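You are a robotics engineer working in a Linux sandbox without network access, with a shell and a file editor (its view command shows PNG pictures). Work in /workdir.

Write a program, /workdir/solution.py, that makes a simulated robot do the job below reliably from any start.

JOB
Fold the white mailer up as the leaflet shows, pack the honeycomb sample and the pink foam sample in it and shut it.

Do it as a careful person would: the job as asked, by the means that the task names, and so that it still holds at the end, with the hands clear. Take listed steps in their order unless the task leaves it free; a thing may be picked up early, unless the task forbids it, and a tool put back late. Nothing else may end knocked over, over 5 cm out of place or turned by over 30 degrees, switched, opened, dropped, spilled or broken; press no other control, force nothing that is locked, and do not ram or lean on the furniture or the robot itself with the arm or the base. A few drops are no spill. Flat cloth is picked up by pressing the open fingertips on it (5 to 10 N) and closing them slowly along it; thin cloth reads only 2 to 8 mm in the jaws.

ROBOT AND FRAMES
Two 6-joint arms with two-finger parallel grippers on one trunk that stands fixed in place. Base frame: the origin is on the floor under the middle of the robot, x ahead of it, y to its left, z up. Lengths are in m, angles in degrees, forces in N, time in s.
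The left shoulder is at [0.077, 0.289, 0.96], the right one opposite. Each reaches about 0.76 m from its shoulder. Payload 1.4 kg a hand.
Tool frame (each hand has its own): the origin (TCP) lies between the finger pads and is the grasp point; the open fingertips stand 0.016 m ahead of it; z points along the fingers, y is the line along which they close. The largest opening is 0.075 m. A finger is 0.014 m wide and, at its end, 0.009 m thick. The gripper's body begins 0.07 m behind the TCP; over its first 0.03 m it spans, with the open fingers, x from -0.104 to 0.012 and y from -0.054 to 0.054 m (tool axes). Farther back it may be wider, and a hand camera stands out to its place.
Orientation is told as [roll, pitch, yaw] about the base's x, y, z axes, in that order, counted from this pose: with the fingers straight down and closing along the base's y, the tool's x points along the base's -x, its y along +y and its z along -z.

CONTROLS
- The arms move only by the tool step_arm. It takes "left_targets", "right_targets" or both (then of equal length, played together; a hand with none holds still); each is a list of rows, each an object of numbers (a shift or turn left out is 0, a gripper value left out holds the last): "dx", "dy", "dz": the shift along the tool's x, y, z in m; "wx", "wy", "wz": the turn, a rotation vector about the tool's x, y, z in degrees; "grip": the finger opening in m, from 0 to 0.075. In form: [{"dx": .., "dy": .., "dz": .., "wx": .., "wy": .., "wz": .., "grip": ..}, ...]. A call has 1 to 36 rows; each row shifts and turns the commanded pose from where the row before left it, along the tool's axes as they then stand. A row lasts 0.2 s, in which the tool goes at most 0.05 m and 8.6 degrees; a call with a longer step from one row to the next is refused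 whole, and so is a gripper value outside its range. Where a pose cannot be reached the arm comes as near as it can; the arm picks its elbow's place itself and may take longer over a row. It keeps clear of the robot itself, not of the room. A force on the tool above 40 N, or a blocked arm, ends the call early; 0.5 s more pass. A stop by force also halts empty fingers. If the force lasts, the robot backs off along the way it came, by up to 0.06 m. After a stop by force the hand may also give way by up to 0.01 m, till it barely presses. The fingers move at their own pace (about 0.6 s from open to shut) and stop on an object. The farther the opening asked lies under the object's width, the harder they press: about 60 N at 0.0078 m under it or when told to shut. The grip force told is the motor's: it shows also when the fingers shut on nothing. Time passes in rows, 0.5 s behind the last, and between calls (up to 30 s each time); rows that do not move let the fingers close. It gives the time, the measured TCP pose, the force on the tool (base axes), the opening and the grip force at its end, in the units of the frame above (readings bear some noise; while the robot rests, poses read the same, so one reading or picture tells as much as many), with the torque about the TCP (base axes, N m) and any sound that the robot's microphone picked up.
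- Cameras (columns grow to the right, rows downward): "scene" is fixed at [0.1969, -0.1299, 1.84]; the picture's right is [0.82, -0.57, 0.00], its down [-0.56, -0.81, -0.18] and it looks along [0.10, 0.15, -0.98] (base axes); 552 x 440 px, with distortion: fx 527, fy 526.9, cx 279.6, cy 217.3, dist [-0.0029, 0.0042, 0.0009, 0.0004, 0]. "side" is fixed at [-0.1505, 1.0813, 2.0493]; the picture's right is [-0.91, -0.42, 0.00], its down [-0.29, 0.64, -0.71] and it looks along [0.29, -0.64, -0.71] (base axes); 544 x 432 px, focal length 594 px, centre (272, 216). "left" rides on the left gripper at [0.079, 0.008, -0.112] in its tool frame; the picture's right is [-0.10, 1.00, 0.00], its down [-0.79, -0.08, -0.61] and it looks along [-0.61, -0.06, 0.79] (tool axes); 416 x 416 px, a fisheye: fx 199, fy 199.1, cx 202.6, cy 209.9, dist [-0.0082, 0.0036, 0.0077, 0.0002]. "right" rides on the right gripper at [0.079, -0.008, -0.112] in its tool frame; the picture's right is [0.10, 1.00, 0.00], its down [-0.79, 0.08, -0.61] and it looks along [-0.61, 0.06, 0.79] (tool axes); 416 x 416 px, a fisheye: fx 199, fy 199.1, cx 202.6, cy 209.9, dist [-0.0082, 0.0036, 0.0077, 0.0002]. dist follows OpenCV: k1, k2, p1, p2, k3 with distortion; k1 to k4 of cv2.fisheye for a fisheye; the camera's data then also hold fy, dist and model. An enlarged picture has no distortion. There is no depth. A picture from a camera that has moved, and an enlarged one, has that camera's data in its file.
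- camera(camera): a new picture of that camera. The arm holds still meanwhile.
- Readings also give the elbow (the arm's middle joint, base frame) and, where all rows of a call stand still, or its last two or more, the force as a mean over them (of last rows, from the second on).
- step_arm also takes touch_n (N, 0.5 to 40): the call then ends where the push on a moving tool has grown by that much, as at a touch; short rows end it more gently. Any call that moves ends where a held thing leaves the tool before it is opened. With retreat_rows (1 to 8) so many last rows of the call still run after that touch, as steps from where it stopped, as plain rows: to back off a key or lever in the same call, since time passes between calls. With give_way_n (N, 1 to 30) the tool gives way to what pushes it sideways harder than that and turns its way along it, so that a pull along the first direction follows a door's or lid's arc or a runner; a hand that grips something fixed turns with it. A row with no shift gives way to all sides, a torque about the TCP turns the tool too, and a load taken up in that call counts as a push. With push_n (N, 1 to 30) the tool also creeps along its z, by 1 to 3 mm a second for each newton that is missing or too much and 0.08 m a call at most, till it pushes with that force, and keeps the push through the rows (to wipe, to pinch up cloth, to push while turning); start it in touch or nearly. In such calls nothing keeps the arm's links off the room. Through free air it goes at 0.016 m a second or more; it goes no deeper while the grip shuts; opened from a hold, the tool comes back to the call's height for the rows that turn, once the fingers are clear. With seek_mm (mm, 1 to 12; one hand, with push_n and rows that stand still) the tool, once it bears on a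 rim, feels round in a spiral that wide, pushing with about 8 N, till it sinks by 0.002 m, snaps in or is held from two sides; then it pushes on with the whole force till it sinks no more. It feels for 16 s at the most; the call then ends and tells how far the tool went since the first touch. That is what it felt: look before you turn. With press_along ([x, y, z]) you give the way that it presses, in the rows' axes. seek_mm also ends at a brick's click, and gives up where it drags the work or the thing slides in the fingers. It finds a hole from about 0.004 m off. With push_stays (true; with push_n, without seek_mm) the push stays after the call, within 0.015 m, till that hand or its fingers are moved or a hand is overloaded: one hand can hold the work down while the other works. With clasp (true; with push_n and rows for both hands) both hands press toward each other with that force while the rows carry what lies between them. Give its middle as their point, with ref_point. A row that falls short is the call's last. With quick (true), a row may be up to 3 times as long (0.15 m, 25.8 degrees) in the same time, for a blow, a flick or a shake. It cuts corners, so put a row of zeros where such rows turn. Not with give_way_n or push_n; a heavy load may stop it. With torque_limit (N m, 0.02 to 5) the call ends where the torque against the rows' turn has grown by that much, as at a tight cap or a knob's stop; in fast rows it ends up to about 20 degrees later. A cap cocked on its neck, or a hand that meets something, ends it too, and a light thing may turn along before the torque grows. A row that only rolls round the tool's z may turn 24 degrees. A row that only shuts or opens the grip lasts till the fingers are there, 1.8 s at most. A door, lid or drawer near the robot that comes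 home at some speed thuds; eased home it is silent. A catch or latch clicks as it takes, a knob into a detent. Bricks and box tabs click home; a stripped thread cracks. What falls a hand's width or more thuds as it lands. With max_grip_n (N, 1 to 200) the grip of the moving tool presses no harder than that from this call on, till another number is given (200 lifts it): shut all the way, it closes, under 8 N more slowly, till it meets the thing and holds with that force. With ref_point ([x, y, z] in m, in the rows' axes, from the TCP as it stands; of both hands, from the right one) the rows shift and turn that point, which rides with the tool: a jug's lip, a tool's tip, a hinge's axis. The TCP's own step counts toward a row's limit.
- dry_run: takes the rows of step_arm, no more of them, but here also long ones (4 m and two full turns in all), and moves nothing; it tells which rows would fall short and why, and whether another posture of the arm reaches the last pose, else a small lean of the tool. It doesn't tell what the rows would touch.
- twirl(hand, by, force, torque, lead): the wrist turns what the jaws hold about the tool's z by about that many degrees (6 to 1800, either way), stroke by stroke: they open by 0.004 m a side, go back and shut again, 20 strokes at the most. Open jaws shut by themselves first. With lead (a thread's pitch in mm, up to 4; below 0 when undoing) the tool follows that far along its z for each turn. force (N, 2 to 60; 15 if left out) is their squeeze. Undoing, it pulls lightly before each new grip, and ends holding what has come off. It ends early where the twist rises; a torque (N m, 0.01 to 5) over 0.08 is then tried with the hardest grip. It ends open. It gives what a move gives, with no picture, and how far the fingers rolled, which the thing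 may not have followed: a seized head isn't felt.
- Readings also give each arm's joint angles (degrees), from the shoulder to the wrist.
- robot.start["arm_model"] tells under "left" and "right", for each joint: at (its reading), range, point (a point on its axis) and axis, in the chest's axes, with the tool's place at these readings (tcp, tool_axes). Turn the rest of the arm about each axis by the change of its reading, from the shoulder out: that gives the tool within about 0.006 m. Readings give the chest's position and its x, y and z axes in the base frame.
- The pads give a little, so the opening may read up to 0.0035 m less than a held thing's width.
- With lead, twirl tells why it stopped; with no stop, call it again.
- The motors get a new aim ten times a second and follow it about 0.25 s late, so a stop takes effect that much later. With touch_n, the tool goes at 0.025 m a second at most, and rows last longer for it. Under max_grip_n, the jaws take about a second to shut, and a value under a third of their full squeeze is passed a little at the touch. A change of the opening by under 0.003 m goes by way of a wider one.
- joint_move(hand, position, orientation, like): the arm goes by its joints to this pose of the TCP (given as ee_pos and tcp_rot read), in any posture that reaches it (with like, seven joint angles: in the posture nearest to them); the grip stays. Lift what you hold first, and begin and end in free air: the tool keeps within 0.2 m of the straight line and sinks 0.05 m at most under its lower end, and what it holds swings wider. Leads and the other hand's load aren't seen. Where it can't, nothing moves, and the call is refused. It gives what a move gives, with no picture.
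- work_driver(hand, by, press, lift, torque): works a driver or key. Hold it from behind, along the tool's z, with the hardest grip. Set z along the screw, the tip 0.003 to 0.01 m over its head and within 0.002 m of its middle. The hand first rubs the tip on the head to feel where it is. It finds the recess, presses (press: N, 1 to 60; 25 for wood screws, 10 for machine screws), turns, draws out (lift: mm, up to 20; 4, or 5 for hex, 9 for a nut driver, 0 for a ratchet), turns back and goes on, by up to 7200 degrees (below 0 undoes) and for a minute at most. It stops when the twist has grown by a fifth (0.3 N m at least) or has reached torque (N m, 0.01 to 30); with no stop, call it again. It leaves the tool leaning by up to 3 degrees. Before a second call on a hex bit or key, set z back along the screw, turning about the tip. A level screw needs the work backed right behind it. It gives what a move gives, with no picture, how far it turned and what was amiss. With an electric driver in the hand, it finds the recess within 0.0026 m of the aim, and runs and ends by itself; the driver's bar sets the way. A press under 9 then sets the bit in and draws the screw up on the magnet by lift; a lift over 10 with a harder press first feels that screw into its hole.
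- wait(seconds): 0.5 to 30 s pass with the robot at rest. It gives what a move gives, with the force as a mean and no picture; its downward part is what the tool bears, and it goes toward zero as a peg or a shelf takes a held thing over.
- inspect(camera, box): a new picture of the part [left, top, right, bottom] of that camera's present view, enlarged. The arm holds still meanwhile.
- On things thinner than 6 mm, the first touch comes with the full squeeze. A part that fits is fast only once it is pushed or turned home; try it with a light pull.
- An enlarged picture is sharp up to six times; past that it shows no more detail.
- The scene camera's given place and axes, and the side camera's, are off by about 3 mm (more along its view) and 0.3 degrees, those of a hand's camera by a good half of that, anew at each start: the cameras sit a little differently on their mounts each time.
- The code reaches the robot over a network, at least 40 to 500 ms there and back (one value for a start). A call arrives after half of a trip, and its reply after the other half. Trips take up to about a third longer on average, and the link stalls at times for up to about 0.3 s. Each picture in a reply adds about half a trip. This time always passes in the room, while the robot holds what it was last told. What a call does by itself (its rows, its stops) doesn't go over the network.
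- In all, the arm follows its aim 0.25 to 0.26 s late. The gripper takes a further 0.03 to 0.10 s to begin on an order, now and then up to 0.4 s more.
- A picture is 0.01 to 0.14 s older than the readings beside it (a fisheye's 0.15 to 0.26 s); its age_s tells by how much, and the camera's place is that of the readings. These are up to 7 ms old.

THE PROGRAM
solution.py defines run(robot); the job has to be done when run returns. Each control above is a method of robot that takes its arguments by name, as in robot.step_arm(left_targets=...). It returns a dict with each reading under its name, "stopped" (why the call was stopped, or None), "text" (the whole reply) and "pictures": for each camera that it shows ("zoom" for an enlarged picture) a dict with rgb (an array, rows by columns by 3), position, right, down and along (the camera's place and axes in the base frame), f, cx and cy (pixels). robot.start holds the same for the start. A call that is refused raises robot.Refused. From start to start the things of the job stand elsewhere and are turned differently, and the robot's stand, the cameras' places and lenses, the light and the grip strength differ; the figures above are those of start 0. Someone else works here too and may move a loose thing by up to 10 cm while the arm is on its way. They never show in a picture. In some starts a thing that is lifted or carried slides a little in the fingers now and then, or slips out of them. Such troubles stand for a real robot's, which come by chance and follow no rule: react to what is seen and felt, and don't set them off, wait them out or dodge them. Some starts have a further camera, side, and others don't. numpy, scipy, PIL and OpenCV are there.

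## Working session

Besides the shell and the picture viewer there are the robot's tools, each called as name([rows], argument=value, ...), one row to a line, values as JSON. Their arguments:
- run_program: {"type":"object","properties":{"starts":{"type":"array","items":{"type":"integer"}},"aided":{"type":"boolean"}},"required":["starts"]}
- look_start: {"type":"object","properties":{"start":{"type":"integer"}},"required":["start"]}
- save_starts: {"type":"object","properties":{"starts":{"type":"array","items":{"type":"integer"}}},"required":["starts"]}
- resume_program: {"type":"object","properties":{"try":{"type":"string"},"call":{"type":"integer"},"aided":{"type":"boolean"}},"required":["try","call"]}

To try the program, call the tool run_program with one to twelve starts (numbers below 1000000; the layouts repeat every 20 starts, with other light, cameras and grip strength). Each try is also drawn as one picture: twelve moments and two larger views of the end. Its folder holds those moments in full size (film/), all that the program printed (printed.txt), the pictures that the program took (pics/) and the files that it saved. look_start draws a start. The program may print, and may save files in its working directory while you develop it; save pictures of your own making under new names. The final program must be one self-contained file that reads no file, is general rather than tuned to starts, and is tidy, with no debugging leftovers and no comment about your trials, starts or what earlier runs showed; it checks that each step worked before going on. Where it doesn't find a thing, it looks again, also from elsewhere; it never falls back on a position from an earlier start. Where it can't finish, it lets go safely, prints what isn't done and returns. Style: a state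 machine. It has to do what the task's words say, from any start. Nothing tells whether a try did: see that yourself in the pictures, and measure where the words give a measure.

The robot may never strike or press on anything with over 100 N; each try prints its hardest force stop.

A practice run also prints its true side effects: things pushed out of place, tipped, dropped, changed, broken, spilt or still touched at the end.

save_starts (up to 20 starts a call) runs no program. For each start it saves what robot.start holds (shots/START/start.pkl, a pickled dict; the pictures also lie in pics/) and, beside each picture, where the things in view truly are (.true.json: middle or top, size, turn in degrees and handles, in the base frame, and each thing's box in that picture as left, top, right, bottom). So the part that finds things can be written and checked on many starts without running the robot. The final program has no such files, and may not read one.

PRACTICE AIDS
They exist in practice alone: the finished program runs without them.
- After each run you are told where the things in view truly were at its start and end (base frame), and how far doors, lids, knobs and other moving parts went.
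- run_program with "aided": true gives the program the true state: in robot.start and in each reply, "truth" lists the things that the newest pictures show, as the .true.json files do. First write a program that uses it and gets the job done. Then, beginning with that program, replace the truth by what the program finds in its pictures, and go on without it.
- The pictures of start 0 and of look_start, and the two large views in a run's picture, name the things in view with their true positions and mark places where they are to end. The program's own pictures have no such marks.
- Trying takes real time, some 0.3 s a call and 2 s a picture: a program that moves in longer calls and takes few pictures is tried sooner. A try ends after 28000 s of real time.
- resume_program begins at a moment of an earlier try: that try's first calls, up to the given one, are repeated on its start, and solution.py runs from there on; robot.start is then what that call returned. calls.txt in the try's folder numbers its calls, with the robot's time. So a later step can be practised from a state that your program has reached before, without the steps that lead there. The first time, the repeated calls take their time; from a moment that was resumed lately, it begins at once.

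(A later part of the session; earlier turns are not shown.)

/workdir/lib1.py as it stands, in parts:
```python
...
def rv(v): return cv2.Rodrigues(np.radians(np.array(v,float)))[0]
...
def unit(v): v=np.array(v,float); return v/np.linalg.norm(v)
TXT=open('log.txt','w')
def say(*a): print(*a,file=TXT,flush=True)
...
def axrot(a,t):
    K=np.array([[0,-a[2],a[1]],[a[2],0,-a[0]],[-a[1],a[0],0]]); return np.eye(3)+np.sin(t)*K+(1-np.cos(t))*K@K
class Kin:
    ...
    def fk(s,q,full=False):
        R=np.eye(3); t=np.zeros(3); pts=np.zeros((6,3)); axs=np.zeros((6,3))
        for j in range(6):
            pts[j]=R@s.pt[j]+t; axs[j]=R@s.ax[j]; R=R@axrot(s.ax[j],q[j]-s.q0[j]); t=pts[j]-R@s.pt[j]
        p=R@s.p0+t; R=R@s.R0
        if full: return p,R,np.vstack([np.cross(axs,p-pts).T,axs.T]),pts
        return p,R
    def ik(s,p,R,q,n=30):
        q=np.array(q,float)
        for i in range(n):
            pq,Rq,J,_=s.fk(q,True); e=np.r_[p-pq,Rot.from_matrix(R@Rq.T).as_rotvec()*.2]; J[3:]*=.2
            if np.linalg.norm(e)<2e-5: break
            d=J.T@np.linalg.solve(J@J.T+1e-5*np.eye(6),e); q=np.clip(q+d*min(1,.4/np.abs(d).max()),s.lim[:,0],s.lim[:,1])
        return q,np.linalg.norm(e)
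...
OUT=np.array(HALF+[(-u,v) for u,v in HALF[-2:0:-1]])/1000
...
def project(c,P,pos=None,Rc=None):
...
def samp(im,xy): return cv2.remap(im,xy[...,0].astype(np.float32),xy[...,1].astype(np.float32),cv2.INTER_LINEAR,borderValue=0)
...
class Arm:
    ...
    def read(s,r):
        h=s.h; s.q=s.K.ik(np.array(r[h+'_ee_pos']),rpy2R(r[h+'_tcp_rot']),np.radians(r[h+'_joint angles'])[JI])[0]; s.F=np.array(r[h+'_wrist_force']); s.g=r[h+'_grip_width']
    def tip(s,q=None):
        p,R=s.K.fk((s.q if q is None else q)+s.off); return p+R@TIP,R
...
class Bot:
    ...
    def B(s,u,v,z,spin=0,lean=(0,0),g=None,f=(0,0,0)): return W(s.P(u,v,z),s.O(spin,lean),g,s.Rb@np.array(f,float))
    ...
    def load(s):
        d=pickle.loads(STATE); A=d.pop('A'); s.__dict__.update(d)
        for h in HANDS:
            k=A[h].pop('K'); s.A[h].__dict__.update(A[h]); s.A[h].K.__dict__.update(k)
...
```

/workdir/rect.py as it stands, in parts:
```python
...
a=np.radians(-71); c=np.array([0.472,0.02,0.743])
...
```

```bash
cd /workdir && ls runs start0/pics && cat tab.py sheet.py && python3 tab.py | head -60
```

```text
runs:
002_start2
003_start2
004_start2
005_start19
005_start4
006_start19
007_start19
008_start19
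009_start19
010_start19

start0/pics:
000_left.json
000_left.png
000_right.json
000_right.png
000_scene.json
000_scene.png
000_side.json
000_side.png
import json,pickle,glob,numpy as np
for i in range(20):
    T={}
    for f in glob.glob(f'shots/{i}/pics/*.true.json'):
        for t in json.load(open(f))['things']: T[t['name']]=t
    d=pickle.load(open(f'shots/{i}/start.pkl','rb'))
    g=lambda n:(T[n]['centre'],T[n]['size'],T[n]['yaw']) if n in T else None
    print(i,g('white mailer'),g('honeycomb sample'),g('pink foam sample'),list(d['pictures']))
    print('    ',d['left_ee_pos'],d['right_ee_pos'],d['chest position'],d['chest axes'][0],d['pictures']['scene']['position'],d['pictures']['scene']['f'], d['pictures']['left']['f'],d['pictures']['left']['rgb'].shape)
    if i==0: N=set(T)
    N|=set(T)
print(N)
import sys,glob
from PIL import Image, ImageDraw
def sheet(fs,cols,w,out='v/a.png'):
    ims=[Image.open(f).convert('RGB') for f in fs]
    ims=[i.resize((w,int(i.height*w/i.width)),Image.LANCZOS) for i in ims]
    h=max(i.height for i in ims); W=Image.new('RGB',(w*cols,h*((len(ims)+cols-1)//cols)))
    for k,(i,f) in enumerate(zip(ims,fs)):
        ImageDraw.Draw(i).text((3,3),f.split('/')[-1][:-4],fill=(255,255,0)); W.paste(i,((k%cols)*w,(k//cols)*h))
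    W.save(out)
if __name__=='__main__':
    run=sorted(glob.glob(f'runs/{sys.argv[1]}*'))[-1]; fs=sorted(glob.glob(run+'/'+sys.argv[2]))
    if len(sys.argv)>5: fs=eval('fs['+sys.argv[5]+']')
    sheet(fs,int(sys.argv[3]),int(sys.argv[4])); print(len(fs))
0 ([0.282, 0.13, 0.741], [0.196, 0.103, 0.003], -78.0) ([0.477, -0.117, 0.749], [0.1, 0.054, 0.018], -173.0) ([0.349, -0.198, 0.748], [0.1, 0.054, 0.017], -133.0) ['scene', 'right', 'left', 'side']
     [0.3115, 0.1125, 0.9792] [0.2133, -0.5049, 0.9991] [-0.0, -0.0, 0.9599] [1.0, 0.0004, 0.0] [ 0.1969 -0.1299  1.84  ] 527.0 199.0 (416, 416, 3)
1 ([0.375, 0.073, 0.741], [0.196, 0.103, 0.003], -99.0) ([0.36, -0.284, 0.749], [0.1, 0.054, 0.018], 16.0) ([0.5, -0.159, 0.748], [0.1, 0.054, 0.017], -178.0) ['scene', 'right', 'left', 'side']
     [0.2638, 0.0627, 1.0045] [0.3512, -0.1768, 0.9501] [-0.0001, 0.0001, 0.96] [1.0, 0.0, 0.0] [ 0.5157 -0.1311  1.761 ] 514.0 199.0 (416, 416, 3)
2 ([0.472, 0.02, 0.741], [0.196, 0.103, 0.003], -71.0) ([0.426, -0.273, 0.749], [0.1, 0.054, 0.018], -38.0) ([0.578, -0.295, 0.748], [0.1, 0.054, 0.017], -157.0) ['scene', 'right', 'left', 'side']
     [0.3647, 0.463, 0.9525] [0.2244, -0.5016, 0.9795] [0.0, 0.0001, 0.9603] [1.0, 0.0, 0.0] [ 0.2289 -0.1082  1.8753] 546.2 199.0 (416, 416, 3)
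3 ([0.307, 0.084, 0.741], [0.196, 0.103, 0.003], -82.0) ([0.266, -0.246, 0.749], [0.1, 0.054, 0.018], 96.0) ([0.395, -0.238, 0.748], [0.1, 0.054, 0.017], -124.0) ['scene', 'right', 'left', 'side']
     [0.3199, 0.0863, 0.9521] [0.2935, -0.1591, 1.0119] [0.0002, -0.0, 0.9602] [1.0, 0.0, 0.0] [ 0.0813 -0.0073  1.7306] 490.6 199.0 (416, 416, 3)
4 ([0.45, 0.091, 0.741], [0.196, 0.103, 0.003], -93.0) ([0.439, -0.214, 0.749], [0.1, 0.054, 0.018], 53.0) ([0.571, -0.188, 0.748], [0.1, 0.054, 0.017], -37.0) ['scene', 'right', 'left', 'side']
     [0.3192, 0.0918, 0.9509] [0.2524, -0.4715, 1.0064] [0.0, 0.0, 0.96] [1.0, 0.0004, 0.0] [0.1582 0.2331 2.1177] 597.7 199.0 (416, 416, 3)
5 ([0.246, 0.066, 0.741], [0.196, 0.103, 0.003], -101.0) ([0.328, -0.19, 0.749], [0.1, 0.054, 0.018], 29.0) ([0.491, -0.204, 0.748], [0.1, 0.054, 0.017], 88.0) ['scene', 'right', 'left', 'side']
     [0.3147, 0.1166, 0.95] [0.2331, -0.4819, 0.9746] [0.0, -0.0, 0.9601] [1.0, 0.0, 0.0] [ 0.1351 -0.3696  1.7584] 597.7 199.0 (416, 416, 3)
6 ([0.373, 0.12, 0.741], [0.196, 0.103, 0.003], -64.0) ([0.34, -0.236, 0.749], [0.1, 0.054, 0.018], -135.0) ([0.511, -0.169, 0.748], [0.1, 0.054, 0.017], -63.0) ['scene', 'right', 'left', 'side']
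     [0.3148, 0.1028, 0.9504] [0.2569, -0.4634, 0.9805] [-0.0, 0.0001, 0.9599] [1.0, 0.0, 0.0] [0.591  0.1277 1.7813] 418.5 199.0 (416, 416, 3)
7 ([0.259, 0.119, 0.741], [0.196, 0.103, 0.003], -90.0) ([0.289, -0.193, 0.749], [0.1, 0.054, 0.018], -43.0) ([0.453, -0.149, 0.748], [0.1, 0.054, 0.017], 153.0) ['scene', 'right', 'left', 'side']
     [0.3569, 0.1717, 0.9514] [0.353, -0.1758, 0.9502] [0.0, -0.0, 0.96] [1.0, 0.0, 0.0] [ 0.0754 -0.0207  1.6851] 519.0 199.0 (416, 416, 3)
8 ([0.336, 0.141, 0.741], [0.196, 0.103, 0.003], -88.0) ([0.268, -0.16, 0.749], [0.1, 0.054, 0.018], -103.0) ([0.372, -0.289, 0.748], [0.1, 0.054, 0.017], 164.0) ['scene', 'right', 'left', 'side']
     [0.3097, 0.1217, 0.9513] [0.3108, -0.1197, 0.9499] [-0.0001, 0.0, 0.96] [1.0, 0.0004, 0.0] [0.2028 0.3357 1.7014] 457.9 199.0 (416, 416, 3)
9 ([0.285, 0.219, 0.741], [0.196, 0.103, 0.003], -82.0) ([0.294, -0.115, 0.749], [0.1, 0.054, 0.018], 53.0) ([0.484, 0.035, 0.748], [0.1, 0.054, 0.017], 161.0) ['scene', 'right', 'left', 'side']
     [0.3732, 0.2938, 0.9505] [0.3339, -0.5135, 0.9534] [0.0001, -0.0002, 0.96] [1.0, 0.0004, 0.0] [ 0.2368 -0.04    1.9167] 306.0 199.0 (416, 416, 3)
10 ([0.341, 0.286, 0.741], [0.196, 0.103, 0.003], -58.0) ([0.454, -0.172, 0.749], [0.1, 0.054, 0.018], 14.0) ([0.319, -0.073, 0.748], [0.1, 0.054, 0.017], -7.0) ['scene', 'right', 'left', 'side']
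     [0.3457, 0.2781, 0.9499] [0.2702, -0.029, 0.9502] [-0.0001, 0.0001, 0.96] [1.0, 0.0004, 0.0] [0.3569 0.3262 1.7774] 431.3 199.0 (416, 416, 3)
11 ([0.275, 0.092, 0.741], [0.196, 0.103, 0.003], -108.0) ([0.278, -0.309, 0.749], [0.1, 0.054, 0.018], -87.0) ([0.494, -0.243, 0.748], [0.1, 0.054, 0.017], 66.0) ['scene', 'right', 'left', 'side']
     [0.3165, 0.1062, 0.9533] [0.3256, -0.2219, 1.003] [0.0002, 0.0001, 0.9599] [1.0, 0.0, 0.0] [0.2131 0.476  1.6123] 434.8 199.0 (416, 416, 3)
12 ([0.37, 0.199, 0.741], [0.196, 0.103, 0.003], -115.0) ([0.368, -0.232, 0.749], [0.1, 0.054, 0.018], -121.0) ([0.492, -0.073, 0.748], [0.1, 0.054, 0.017], -169.0) ['scene', 'right', 'left', 'side']
     [0.3355, 0.2091, 0.9495] [0.3559, -0.4771, 0.9518] [-0.0, 0.0001, 0.9599] [1.0, 0.0, 0.0] [-0.0075 -0.8262  1.8308] 597.7 199.0 (416, 416, 3)
13 ([0.28, 0.195, 0.741], [0.196, 0.103, 0.003], -65.0) ([0.282, -0.213, 0.749], [0.1, 0.054, 0.018], -83.0) ([0.462, -0.171, 0.748], [0.1, 0.054, 0.017], 97.0) ['scene', 'right', 'left', 'side']
     [0.3533, 0.1768, 0.9502] [0.2212, -0.4839, 0.9782] [0.0, 0.0001, 0.96] [1.0, 0.0004, 0.0] [ 0.092  -0.1238  1.8558] 499.5 199.0 (416, 416, 3)
14 ([0.425, 0.027, 0.741], [0.196, 0.103, 0.003], -117.0) ([0.448, -0.252, 0.749], [0.1, 0.054, 0.018], 76.0) ([0.561, -0.263, 0.748], [0.1, 0.054, 0.017], 45.0) ['scene', 'right', 'left', 'side']
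     [0.2587, 0.0848, 1.0096] [0.2263, -0.4964, 1.0055] [-0.0, -0.0, 0.9601] [1.0, 0.0, 0.0] [ 0.2894 -0.0338  1.7919] 488.0 199.0 (416, 416, 3)
15 ([0.373, 0.06, 0.741], [0.196, 0.103, 0.003], -62.0) ([0.566, -0.186, 0.749], [0.1, 0.054, 0.018], 129.0) ([0.445, -0.225, 0.748], [0.1, 0.054, 0.017], 125.0) ['scene', 'right', 'left', 'side']
     [0.3169, 0.1067, 0.9791] [0.3034, -0.5486, 0.9537] [0.0, 0.0, 0.9601] [1.0, 0.0, 0.0] [ 0.1979 -0.2562  1.8134] 529.7 199.0 (416, 416, 3)
16 ([0.399, 0.235, 0.741], [0.196, 0.103, 0.003], -107.0) ([0.455, -0.013, 0.749], [0.1, 0.054, 0.018], 161.0) ([0.483, -0.175, 0.748], [0.1, 0.054, 0.017], 93.0) ['scene', 'right', 'left', 'side']
     [0.317, 0.2386, 0.9498] [0.2943, -0.4124, 0.9463] [0.0001, -0.0001, 0.96] [1.0, 0.0, 0.0] [0.6599 0.028  1.8124] 466.7 199.0 (416, 416, 3)
17 ([0.334, 0.203, 0.741], [0.196, 0.103, 0.003], -83.0) ([0.384, -0.205, 0.749], [0.1, 0.054, 0.018], -142.0) ([0.404, -0.075, 0.748], [0.1, 0.054, 0.017], 30.0) ['scene', 'right', 'left', 'side']
     [0.3538, 0.2839, 0.9498] [0.361, -0.4684, 0.9476] [0.0, 0.0, 0.9601] [1.0, 0.0004, 0.0] [ 0.1327 -0.329   1.7841] 526.9 199.0 (416, 416, 3)
18 ([0.456, 0.037, 0.741], [0.196, 0.103, 0.003], -74.0) ([0.381, -0.276, 0.749], [0.1, 0.054, 0.018], -162.0) ([0.539, -0.329, 0.748], [0.1, 0.054, 0.017], -54.0) ['scene', 'right', 'left', 'side']
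     [0.2918, 0.4171, 0.9489] [0.2243, -0.5017, 1.0153] [0.0, 0.0, 0.96] [1.0, 0.0, 0.0] [0.121  0.0382 1.8202] 486.9 199.0 (416, 416, 3)
19 ([0.319, 0.122, 0.741], [0.196, 0.103, 0.003], -91.0) ([0.42, -0.144, 0.749], [0.1, 0.054, 0.018], 72.0) ([0.605, -0.082, 0.748], [0.1, 0.054, 0.017], 38.0) ['scene', 'right', 'left', 'side']
     [0.3068, 0.1308, 0.9969] [0.2733, -0.4465, 1.0114] [0.0001, 0.0002, 0.9601] [1.0, 0.0004, 0.0] [ 0.2418 -0.332   1.7601] 566.3 199.0 (416, 416, 3)
{'white mailer inside', 'pink foam sample', 'white mailer right front ear', 'glue pot', 'white mailer left front ear', 'white mailer tuck flap', 'white mailer', 'white mailer right wall top', 'white mailer front wall', 'honeycomb sample', 'white mailer back wall', 'white mailer left lid wing', 'white mailer right back ear', 'white mailer left inner wall', 'rubber stamp', 'white mailer right lid wing', 'white mailer left outer wall', 'white mailer left wall top', 'white mailer right outer wall', 'white mailer right inner wall', 'white mailer left back ear', 'white mailer lid'}
```

View /workdir/start0/pics/000_side.png

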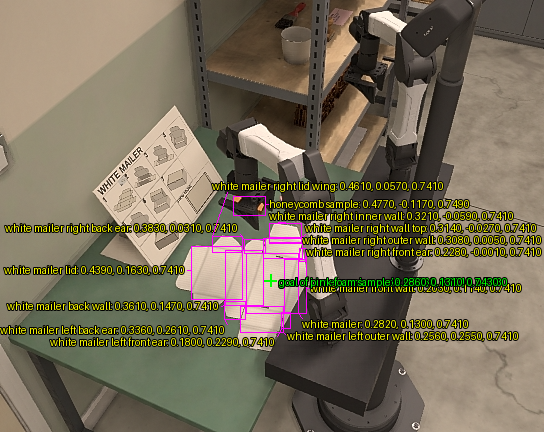

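View /workdir/start0/pics/000_scene.png

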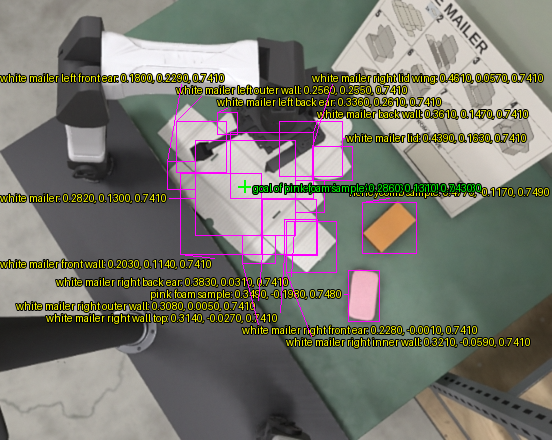

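```bash
cd /workdir && for r in runs/*; do echo $r $(ls $r/pics | wc -l) $(ls $r/pics | grep -c zoom.png); done; ls runs/003*/pics | grep png | tr '\n' ' '; python3 -c "
import pickle
d=pickle.load(open('shots/19/start.pkl','rb'));print(d['arm_model']['left']); print(d.keys())"; pip list 2>/dev/null | head -30; which gcc cc g++ clang
```

```text
runs/002_start2 20 6
runs/003_start2 34 12
runs/004_start2 44 12
runs/005_start19 112 0
runs/005_start4 112 0
runs/006_start19 40 3
runs/007_start19 36 2
runs/008_start19 22 5
runs/009_start19 8 2
runs/010_start19 2 0
000_left.png 000_right.png 000_scene.png 000_side.png 001_zoom.png 002_zoom.png 003_zoom.png 004_zoom.png 005_zoom.png 006_zoom.png 007_zoom.png 008_zoom.png 009_zoom.png 010_zoom.png 011_zoom.png 012_zoom.png 014_scene.png {'at': [29.96, 14.28, 0.0, 84.65, 81.0, 89.39, 29.63], 'range': [[-148.0, 173.0], [-88.0, 118.0], [0.0, 0.0], [2.0, 175.0], [-88.0, 88.0], [2.0, 178.0], [-118.0, 118.0]], 'point': [[0.06, 0.3, -0.0409], [0.0773, 0.29, 0.0], [0.0773, 0.29, 0.0], [0.1337, 0.2575, 0.2558], [0.3515, 0.1319, 0.2771], [0.3858, 0.1122, 0.2031], [0.3514, 0.1316, 0.1678]], 'axis': [[0.0, 0.0, -1.0], [0.4994, 0.8664, 0.0], [0.0, 0.0, 0.0], [0.4994, 0.8664, 0.0], [0.4994, 0.8664, 0.0], [0.8664, -0.4994, 0.0011], [0.0044, 0.0098, 0.9999]], 'slides': [False, False, False, False, False, False, False], 'tcp': [0.3069, 0.1305, 0.037], 'tool_axes': [[-1.0, 0.0058, 0.0043], [0.0058, 0.9999, -0.0098], [-0.0044, -0.0098, -0.9999]]}
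dict_keys(['stopped', 'text', 'time', 'left_ee_pos', 'left_tcp_rot', 'left_wrist_force', 'left_moment', 'left_grip_width', 'left_gripper_force', 'left_joint angles', 'left_elbow', 'right_ee_pos', 'right_tcp_rot', 'right_wrist_force', 'right_moment', 'right_grip_width', 'right_gripper_force', 'right_joint angles', 'right_elbow', 'chest position', 'chest axes', 'pictures', 'arm_model'])which: no gcc in (/usr/local/sbin:/usr/local/bin:/usr/sbin:/usr/bin:/sbin:/bin)
which: no cc in (/usr/local/sbin:/usr/local/bin:/usr/sbin:/usr/bin:/sbin:/bin)
which: no g++ in (/usr/local/sbin:/usr/local/bin:/usr/sbin:/usr/bin:/sbin:/bin)
which: no clang in (/usr/local/sbin:/usr/local/bin:/usr/sbin:/usr/bin:/sbin:/bin)
```

```bash
cd /workdir && python3 sheet.py 009 'pics/*zoom.png' 3 440 0:6; ls runs/009*/film; tail -5 runs/010*/log.txt
```

```text
2
00_85s.png
01_95s.png
02_110s.png
03_121s.png
04_138s.png
05_146s.png
06_166s.png
07_176s.png
08_217s.png
09_230s.png
10_268s.png
11_272s.png
    box (array([ 3.1, 10.1,  1. ]), -92.0, 0) {'lwt': 18.5, 'low': 84.9, 'liw': 1.2}
    box (array([ 3.1, 10.1,  1. ]), -92.0, 0) {'liw': 1.2, 'low': 84.9, 'lwt': 18.5}
   ! 102 ['left hand out of reach, approached as far as the arm can: row 2 (row 2: the arm would meet the other arm; short by 0.007 m and 0.0 degrees)', 'the right forearm leant on something, up to 14 N'] None
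```

```bash
cd /workdir && python3 sheet.py 004 'pics/*zoom.png' 4 400 0:12
```

```text
12
```

View /workdir/v/a.png

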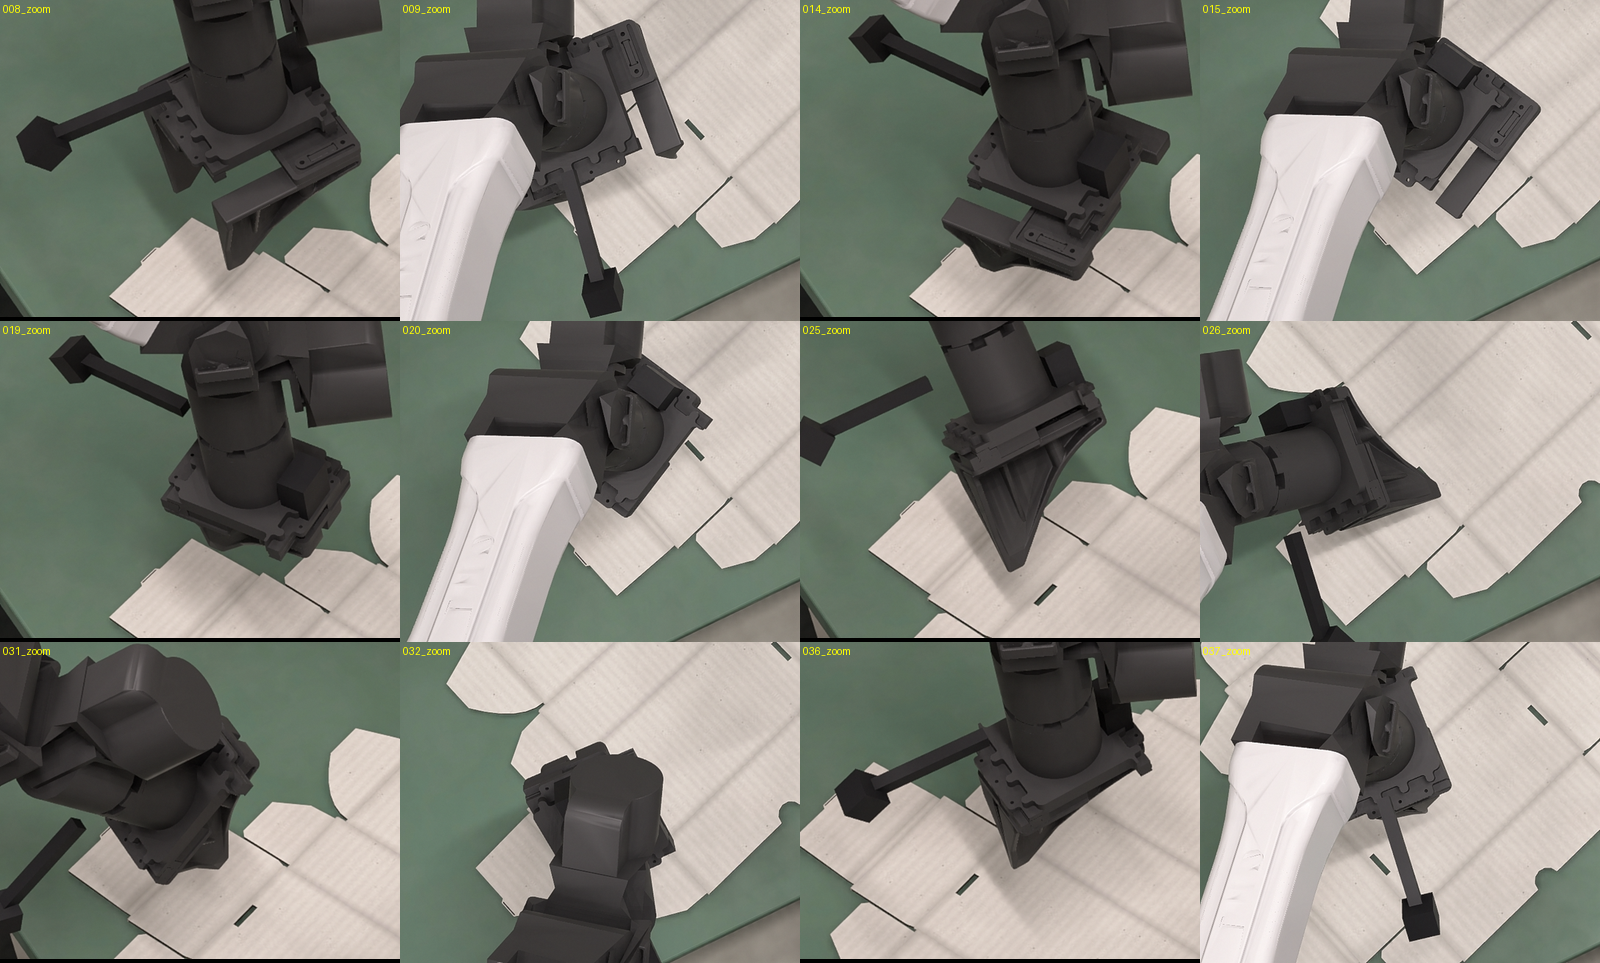

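```bash
cd /workdir && cat rect.py; cat > top.py <<'E'
import json,pickle,glob,numpy as np,cv2,sys
STATE=None
exec(open('lib1.py').read().replace("TXT=open('log.txt','w')",""))
tiles=[]
for i in range(20):
    T={}
    for f in glob.glob(f'shots/{i}/pics/*.true.json'):
        for t in json.load(open(f))['things']: T[t['name']]=t
    d=pickle.load(open(f'shots/{i}/start.pkl','rb'))
    s=.004; xs=np.arange(.9,.0,-s); ys=np.arange(.75,-.55,-s); X,Y=np.meshgrid(xs,ys,indexing='ij'); P=np.stack([X,Y,X*0+.74],-1)
    ims=[]
    for k in('side','scene'):
        c=d['pictures'][k]; xy=project(c,P); ims.append(samp(c['rgb'],xy))
    im=np.where((ims[1].max(-1)>75)[...,None],ims[1],ims[0]).copy()
    px=lambda p:np.stack([(.75-p[...,1])/s,(.9-p[...,0])/s],-1).round().astype(np.int32)
    m=T['white mailer']; cv2.polylines(im,[px(OUT@rv([0,0,m['yaw']])[:2,:2].T+m['centre'][:2])],True,(0,0,255),1)
    for n,t in T.items():
        if not n.startswith('white'):
            cv2.polylines(im,[px(np.array([[1,1],[1,-1],[-1,-1],[-1,1]])*np.array(t['size'][:2])/2@rv([0,0,t['yaw']])[:2,:2].T+t['centre'][:2])],True,(255,0,0),1)
            if 'sample' not in n: print(i,n,t['centre'],t['size'])
    for y in(0,): cv2.line(im,tuple(map(int,px(np.array([0.,y])))),tuple(map(int,px(np.array([.9,y])))),(255,255,0),1)
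    cv2.line(im,tuple(map(int,px(np.array([.4,.75])))),tuple(map(int,px(np.array([.4,-.55])))),(255,255,0),1)
    cv2.putText(im,str(i),(4,14),0,.5,(255,255,0),1); tiles.append(im)
cv2.imwrite('v/a.png',np.vstack([np.hstack(tiles[r*5:r*5+5]) for r in range(4)])[...,::-1])
E
python3 top.py
```

```text
import json,glob,numpy as np,cv2
a=np.radians(-71); c=np.array([0.472,0.02,0.743])
U=np.array([np.cos(a),np.sin(a),0]); V=np.array([-np.sin(a),np.cos(a),0])
S=3 # px/mm
us=(np.arange(480*S)/S-240)/1000; vs=(280-np.arange(410*S)/S)/1000
P=c+us[None,:,None]*U+vs[:,None,None]*V
out=np.zeros(P.shape,np.float32); wt=np.zeros(P.shape[:2],np.float32)
for f in sorted(glob.glob('runs/003_start2/pics/*zoom.json')):
    d=json.load(open(f)); im=cv2.imread(f[:-4]+'png')
    q=P-np.array(d['position']); z=q@d['along']
    x=(q@d['right']/z*d['f']+d['cx']).astype(np.float32); y=(q@d['down']/z*d['f']+d['cy']).astype(np.float32)
    w=np.clip(np.minimum(np.minimum(x,im.shape[1]-1-x),np.minimum(y,im.shape[0]-1-y)),0,None)**2
    out+=cv2.remap(im,x,y,cv2.INTER_CUBIC)*w[...,None]; wt+=w
out=(out/np.maximum(wt,1e-6)[...,None]).astype(np.uint8)
cv2.imwrite('v/blank.png',out)
9 glue pot [0.546, -0.5, 1.009] [0.11, 0.107, 0.09]
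9 rubber stamp [0.496, -0.68, 1.003] [0.062, 0.031, 0.078]
17 glue pot [0.596, -0.55, 1.009] [0.11, 0.107, 0.09]
```

View /workdir/v/a.png

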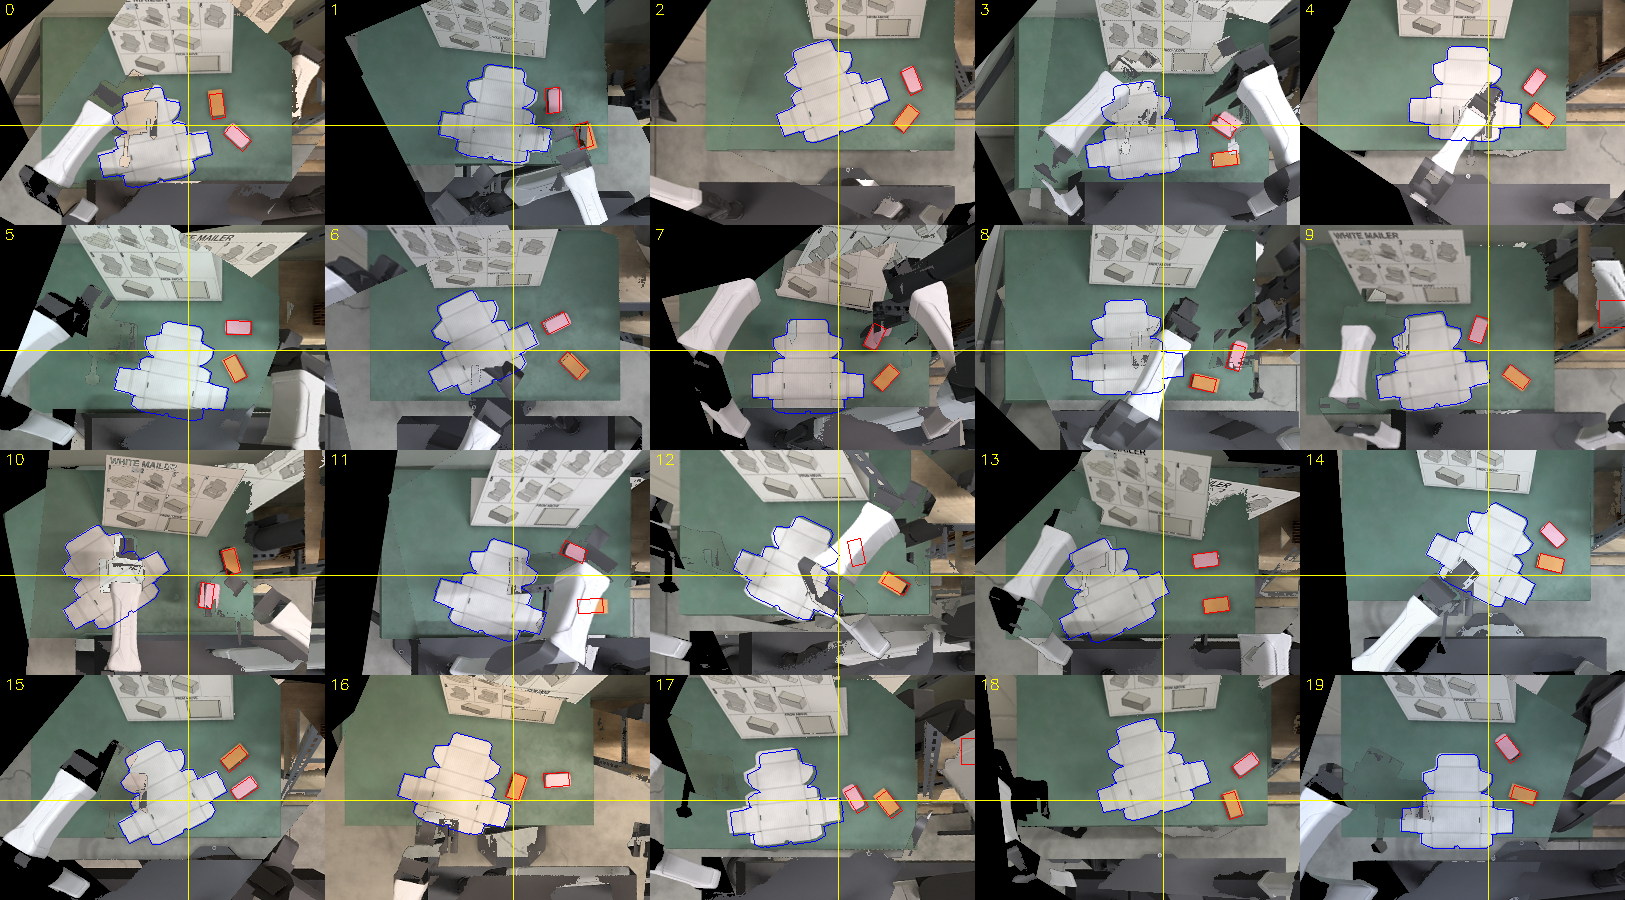

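```bash
cd /workdir
cat > model.py <<'E'
def mirror(poly,su=1,sv=1): return [(su*u,sv*v) for u,v in poly]
def rect(u0,u1,v0,v1): return [(u0,v0),(u1,v0),(u1,v1),(u0,v1)]
EAR=[(95,54.8),(139,54.8),(143,59),(143,93),(118,107.3),(95,109)]
WING=[(87.2,114),(96,115),(104,118),(113,124),(122,133),(130,145),(137.3,156.5),(137.3,187.3),(87.2,204.5)]
TUCK=[(82.8,209.9),(82.8,243),(81.5,251),(76.5,258),(69,263),(61,264.5)]
PANELS={'base':(None,(0,0),(1,0),rect(-98.4,98.4,-51.5,51.5)),
 'front':('base',(0,-51.5),(-1,0),rect(-95,95,-110.7,-51.5)),
 'back':('base',(0,51.5),(1,0),rect(-95,95,51.5,110.4)),
 'lid':('back',(0,110.4),(1,0),rect(-87.2,87.2,110.4,209.9)),
 'tuck':('lid',(0,209.9),(1,0),TUCK+mirror(TUCK,-1)[::-1])}
for _s,_k in((-1,'L'),(1,'R')):
    PANELS.update({'fear'+_k:('front',(_s*95,0),(0,-_s),mirror(EAR,_s,-1)),'bear'+_k:('back',(_s*95,0),(0,-_s),mirror(EAR,_s)),
     'outer'+_k:('base',(_s*98.4,0),(0,-_s),mirror(rect(98.4,157.2,-53.2,53.2),_s)),'top'+_k:('outer'+_k,(_s*157.2,0),(0,-_s),mirror(rect(157.2,164,-49,49),_s)),
     'inner'+_k:('top'+_k,(_s*164,0),(0,-_s),mirror([(164,-49),(222,-46),(222,46),(164,49)],_s)),'wing'+_k:('lid',(_s*87.2,0),(0,-_s),mirror(WING,_s))})
def frame(name,ang):
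    """flat coords (mm, z from card mid-plane) -> box coords (mm, z from table)"""
    par,pv,ax,_=PANELS[name]
    if par is None: return np.eye(3),np.array([0,0,1.4])
    R,t=frame(par,ang); r=axrot((ax[0],ax[1],0),np.radians(ang.get(name,0))); p=np.array([pv[0],pv[1],0.])
    return R@r,t+R@(p-r@p)
def on(name,ang,u,v,z=0):
    R,t=frame(name,ang); return R@[u,v,z]+t
def aim(z,x):
    z=unit(z); y=unit(np.cross(z,x)); return np.c_[np.cross(y,z),y,z]
def sind(a): return np.sin(np.radians(a))
def cosd(a): return np.cos(np.radians(a))
E
cat > geo.py <<'E'
import numpy as np, pickle
from scipy.spatial import cKDTree
def boxpts(x0,x1,y0,y1,z0,z1,s=8):
    g=[np.linspace(a,b,max(2,int((b-a)/s)+1)) for a,b in((x0,x1),(y0,y1),(z0,z1))]
    P=np.stack(np.meshgrid(*g),-1).reshape(-1,3); return P[((P==[x0,y0,z0])|(P==[x1,y1,z1])).any(1)]
def handpts(g):
    """mm, origin at fingertip, tool axes -> dict of parts"""
    F=[]
    for z in np.arange(0,-87,-4.3):
        t=-z/86; x0=-7-53*t**1.25; x1=7+5*t; th=9+13*t
        for x in np.linspace(x0,x1,int((x1-x0)/5)+2): F+=[(x,g/2,z),(x,g/2+th,z),(x,g/2+th/2,z)]
    F=np.array(F); w=max(46,g/2+17)
    a=np.linspace(0,2*np.pi,16,endpoint=False)
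    cyl=np.array([(-45+32*np.cos(t),32*np.sin(t),z) for t in a for z in range(-116,-190,-12)])
    return {'f+':F,'f-':F*[1,-1,1],'body':np.vstack([boxpts(-104 if g>30 else -96,12,-w,w,-116,-86),cyl]),'cam':np.vstack([boxpts(66,93,-14,14,-142,-114),boxpts(0,66,-6,6,-134,-122)])}
def sph(n=40):
    i=np.arange(n)+.5; z=1-2*i/n; a=i*2.39996; return np.c_[np.sqrt(1-z*z)*np.cos(a),np.sqrt(1-z*z)*np.sin(a),z]
S=sph()
def armpts(K,q,g):
    p,R,J,pts=K.fk(q,True); tip=p+R@[0,0,.016]; d={k:v/1000@R.T+tip for k,v in handpts(g*1000).items()}
    ax4=J[3:,3]; ax5=J[3:,4]
    cs=[(pts[3]+ax4*t,.035) for t in(-.02,.02)]+[(pts[4]-ax5*t,.035) for t in(0,.04)]+[((pts[3]+pts[4])/2,.035)]
    d['wrist']=np.vstack([c+r*S for c,r in cs]); d['fore']=np.vstack([pts[2]+(pts[3]-pts[2])*t+.04*S for t in np.linspace(0,.9,8)])
    return d
def polydist(P,poly):
    A=np.array(poly,float); B=np.roll(A,-1,0); E=B-A; D=P[:,None,:2]-A
    t=np.clip((D*E).sum(-1)/(E*E).sum(-1),0,1); d=np.linalg.norm(D-t[...,None]*E,axis=-1).min(1)
    c=E[:,0]*D[...,1]-E[:,1]*D[...,0]; d[(c>=-20).all(1)|(c<=20).all(1)]=0
    return np.hypot(d,P[:,2])-1.4
def clear(G,parts,c,Rb,ang):
    out={}
    for k,P in parts.items():
        out[k,'table']=(P[:,2].min()-.74)*1000
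        out[k,'slab']=np.maximum(P[:,0]-.135,P[:,2]-.89).min()*1000
        if k=='fore': continue
        Q=(P-c)@Rb*1000
        for n,(_,_,_,poly) in G['PANELS'].items():
            R,t=G['frame'](n,ang); L=(Q-t)@R; m=np.abs(L[:,2])<40
            if m.any(): out[k,n]=polydist(L[m],poly).min()
    return out
def between(A,B):
    best=(9,None,None)
    for kb,Pb in B.items():
        T=cKDTree(Pb)
        for ka,Pa in A.items(): best=min(best,(T.query(Pa,distance_upper_bound=.3)[0].min(),ka,kb))
    return round(best[0]*1000),best[1],best[2]
E
cat > off.py <<'E'
import geo,pickle,numpy as np
STATE=None
exec(open('lib1.py').read().replace("TXT=open('log.txt','w')","import sys;TXT=sys.stdout")); exec(open('model.py').read())
st=pickle.load(open('shots/19/start.pkl','rb')); KK={h:Kin(st,h) for h in HANDS}
def pose(h,box,p,R,q=None):
    c=np.array([box[0],box[1],.74]); Rb=rv([0,0,box[2]]); K=KK[h]; R=Rb@R; P=c+Rb@np.array(p)/1000-R@TIP
    best=None
    for q0 in ([q] if q is not None else [])+[np.radians([(25 if h=='left' else -25),20,85,60,90,a]) for a in(0,80,-80)]:
        qq,e=K.ik(P,R,q0,60)
        if best is None or e<best[1]-1e-4: best=(qq,e)
        if e<1e-4: break
    return best
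def report(h,box,p,R,g,ang,q=None,tag='',skip=(),other=None,lim=12):
    q,e=pose(h,box,p,R,q); K=KK[h]; parts=geo.armpts(K,q,g); c=geo.clear(globals(),parts,np.array([box[0],box[1],.74]),rv([0,0,box[2]]),ang)
    m={}
    for (k,n),d in c.items():
        k='f' if k[0]=='f' and k!='fore' else k
        if d<lim and not(k=='f' and n in skip): m[k+'/'+n]=min(m.get(k+'/'+n,99),round(d))
    print(tag,np.degrees(q).round().astype(int),'ERR %.0f'%(e*1000) if e>.001 else '',m,geo.between(parts,other) if other else '')
    return q,parts
E
cat > t10.py <<'E'
from off import *
import sys
def earpinch(s,th,al,kap,tip=(103,80)):
    k='bear'+'LR'[s>0]; ang={'back':th,k:al}; R,t=frame(k,ang)
    return R@[s*tip[0],tip[1],0]+t,R@aim([-s*cosd(kap),-sind(kap),0],[0,-1,0]),ang
for h,s,box in(('right',1,(.33,.12,-90)),('right',1,(.42,.2,-90)),('left',-1,(.35,.1,-90))):
  for kap in(20,30):
    print(h,box,kap); q=None
    for th,al in((0,40),(30,35),(60,25),(90,8),(115,3),(140,0)):
        p,R,ang=earpinch(s,th,al,kap); q,_=report(h,box,p,R,.003,ang,q,f'{th}',skip=('bearL','bearR','back'))
E
python3 t10.py
```

```text
right (0.33, 0.12, -90) 20
0 [24 74 57 52 37 13]  {'f/table': -3, 'body/table': 2} 
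30 [26 49 99  5 45 12]  {'f/table': 10} 
60 [ 28  41 124 -33  48   1]  {'cam/table': 9} 
90 [ 28  43 133 -55  41 -25]  {'cam/table': -19, 'cam/innerR': 8} 
115 [ 32  47 141 -75  46 -43]  {'cam/table': -26, 'cam/innerR': 9} 
140 [ 36  59 146 -88  53 -62] ERR 58 {'f/table': -31, 'f/outerR': -1, 'f/topR': -1, 'f/innerR': -1, 'body/table': -27, 'body/innerR': -1, 'cam/table': -49} 
right (0.33, 0.12, -90) 30
0 [ 24 102   2  88  36   1] ERR 13 {'f/table': -11, 'f/wingR': 7, 'body/table': -9, 'body/wingR': 11} 
30 [26 57 81 30 44  3]  {'f/table': 11, 'f/wingR': 8, 'body/wingR': 8} 
60 [ 29  41 113  -9  49  -7]  {'f/wingR': 5, 'body/wingR': 6} 
90 [ 31  37 129 -33  48 -32]  {'f/wingR': 4, 'body/wingR': 3, 'cam/table': 6} 
115 [ 36  39 142 -59  57 -46]  {'f/wingR': 1, 'body/wingR': 3, 'cam/table': -3} 
140 [ 42  53 148 -88  67 -62] ERR 12 {'f/table': -1, 'f/base': 6, 'f/outerR': -1, 'f/topR': 7, 'f/innerR': 9, 'f/wingR': 5, 'body/table': 0, 'body/innerR': 0, 'body/wingR': 1, 'cam/table': -12} 
right (0.42, 0.2, -90) 20
0 [27 87 28 62 37 20] ERR 71 {'f/table': 2, 'f/outerR': -1, 'f/topR': 8, 'f/innerR': 11, 'body/table': 8} 
30 [29 74 48 29 47 16]  {'f/table': 10} 
60 [ 31  57  87 -15  51   3]  {'cam/table': 9} 
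90 [ 32  56 100 -36  44 -22]  {'cam/table': -19, 'cam/innerR': 8} 
115 [ 35  56 111 -53  48 -42]  {'cam/table': -26, 'cam/innerR': 9} 
140 [ 38  61 117 -72  54 -61]  {'f/table': 7, 'f/base': 8, 'f/outerR': 5, 'f/topR': 8, 'f/innerR': 9, 'body/table': -4, 'body/innerR': -1, 'cam/table': -22, 'cam/innerR': 9} 
right (0.42, 0.2, -90) 30
0 [27 89 25 76 35  7] ERR 118 {'f/outerR': 2, 'f/topR': 1, 'f/table': 4, 'f/innerR': 3, 'body/table': 0} 
30 [30 79 35 49 45  8] ERR 24 {'f/table': 11, 'f/outerR': 8} 
60 [32 61 72 10 51 -4]  {'f/wingR': 5, 'body/wingR': 6} 
90 [ 34  53  94 -16  50 -29]  {'f/wingR': 4, 'body/wingR': 3, 'cam/table': 6} 
115 [ 38  50 110 -39  58 -45]  {'f/wingR': 1, 'body/wingR': 3, 'cam/table': -3} 
140 [ 42  56 119 -64  67 -62]  {'f/table': 8, 'f/base': 9, 'f/outerR': 5, 'f/wingR': 1, 'body/table': 5, 'body/innerR': 3, 'body/wingR': 5, 'cam/table': -6} 
left (0.35, 0.1, -90) 20
0 [ -2  80  46  85  45 -25]  {'f/table': -3, 'body/table': 2} 
30 [ -4  51  92  43  40 -32]  {'f/table': 10} 
60 [ -7  39 117  16  30 -50]  {'cam/table': 9} 
90 [-10  41 119  25  20 -96]  {'cam/table': -19, 'cam/innerL': 8} 
115 [ -12   39  131   11   17 -118]  {'cam/table': -26, 'cam/innerL': 9} 
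140 [ -14   44  142  -14   13 -118] ERR 54 {'f/table': 1, 'f/base': 3, 'f/outerL': -1, 'f/topL': 4, 'f/innerL': 4, 'body/table': -4, 'body/innerL': -1, 'cam/table': -43, 'cam/innerL': 7} 
left (0.35, 0.1, -90) 30
0 [ -1 102   2  88  49 -31] ERR 87 {'f/table': -54, 'f/wingL': -1, 'body/table': -15} 
30 [ -2  59  78  61  45 -38]  {'f/table': 11, 'f/wingL': 8, 'body/wingL': 8} 
60 [ -4  40 109  30  38 -53]  {'f/wingL': 5, 'body/wingL': 6} 
90 [ -7  35 122  20  30 -87]  {'f/wingL': 4, 'body/wingL': 3, 'cam/table': 6} 
115 [  -8   31  141   -8   27 -100]  {'f/wingL': 1, 'body/wingL': 3, 'cam/table': -3} 
140 [ -10   42  155  -53   23 -106]  {'f/wingL': 1, 'f/table': 8, 'f/base': 9, 'f/outerL': 5, 'body/table': 5, 'body/innerL': 3, 'body/wingL': 5, 'cam/table': -6} 
```

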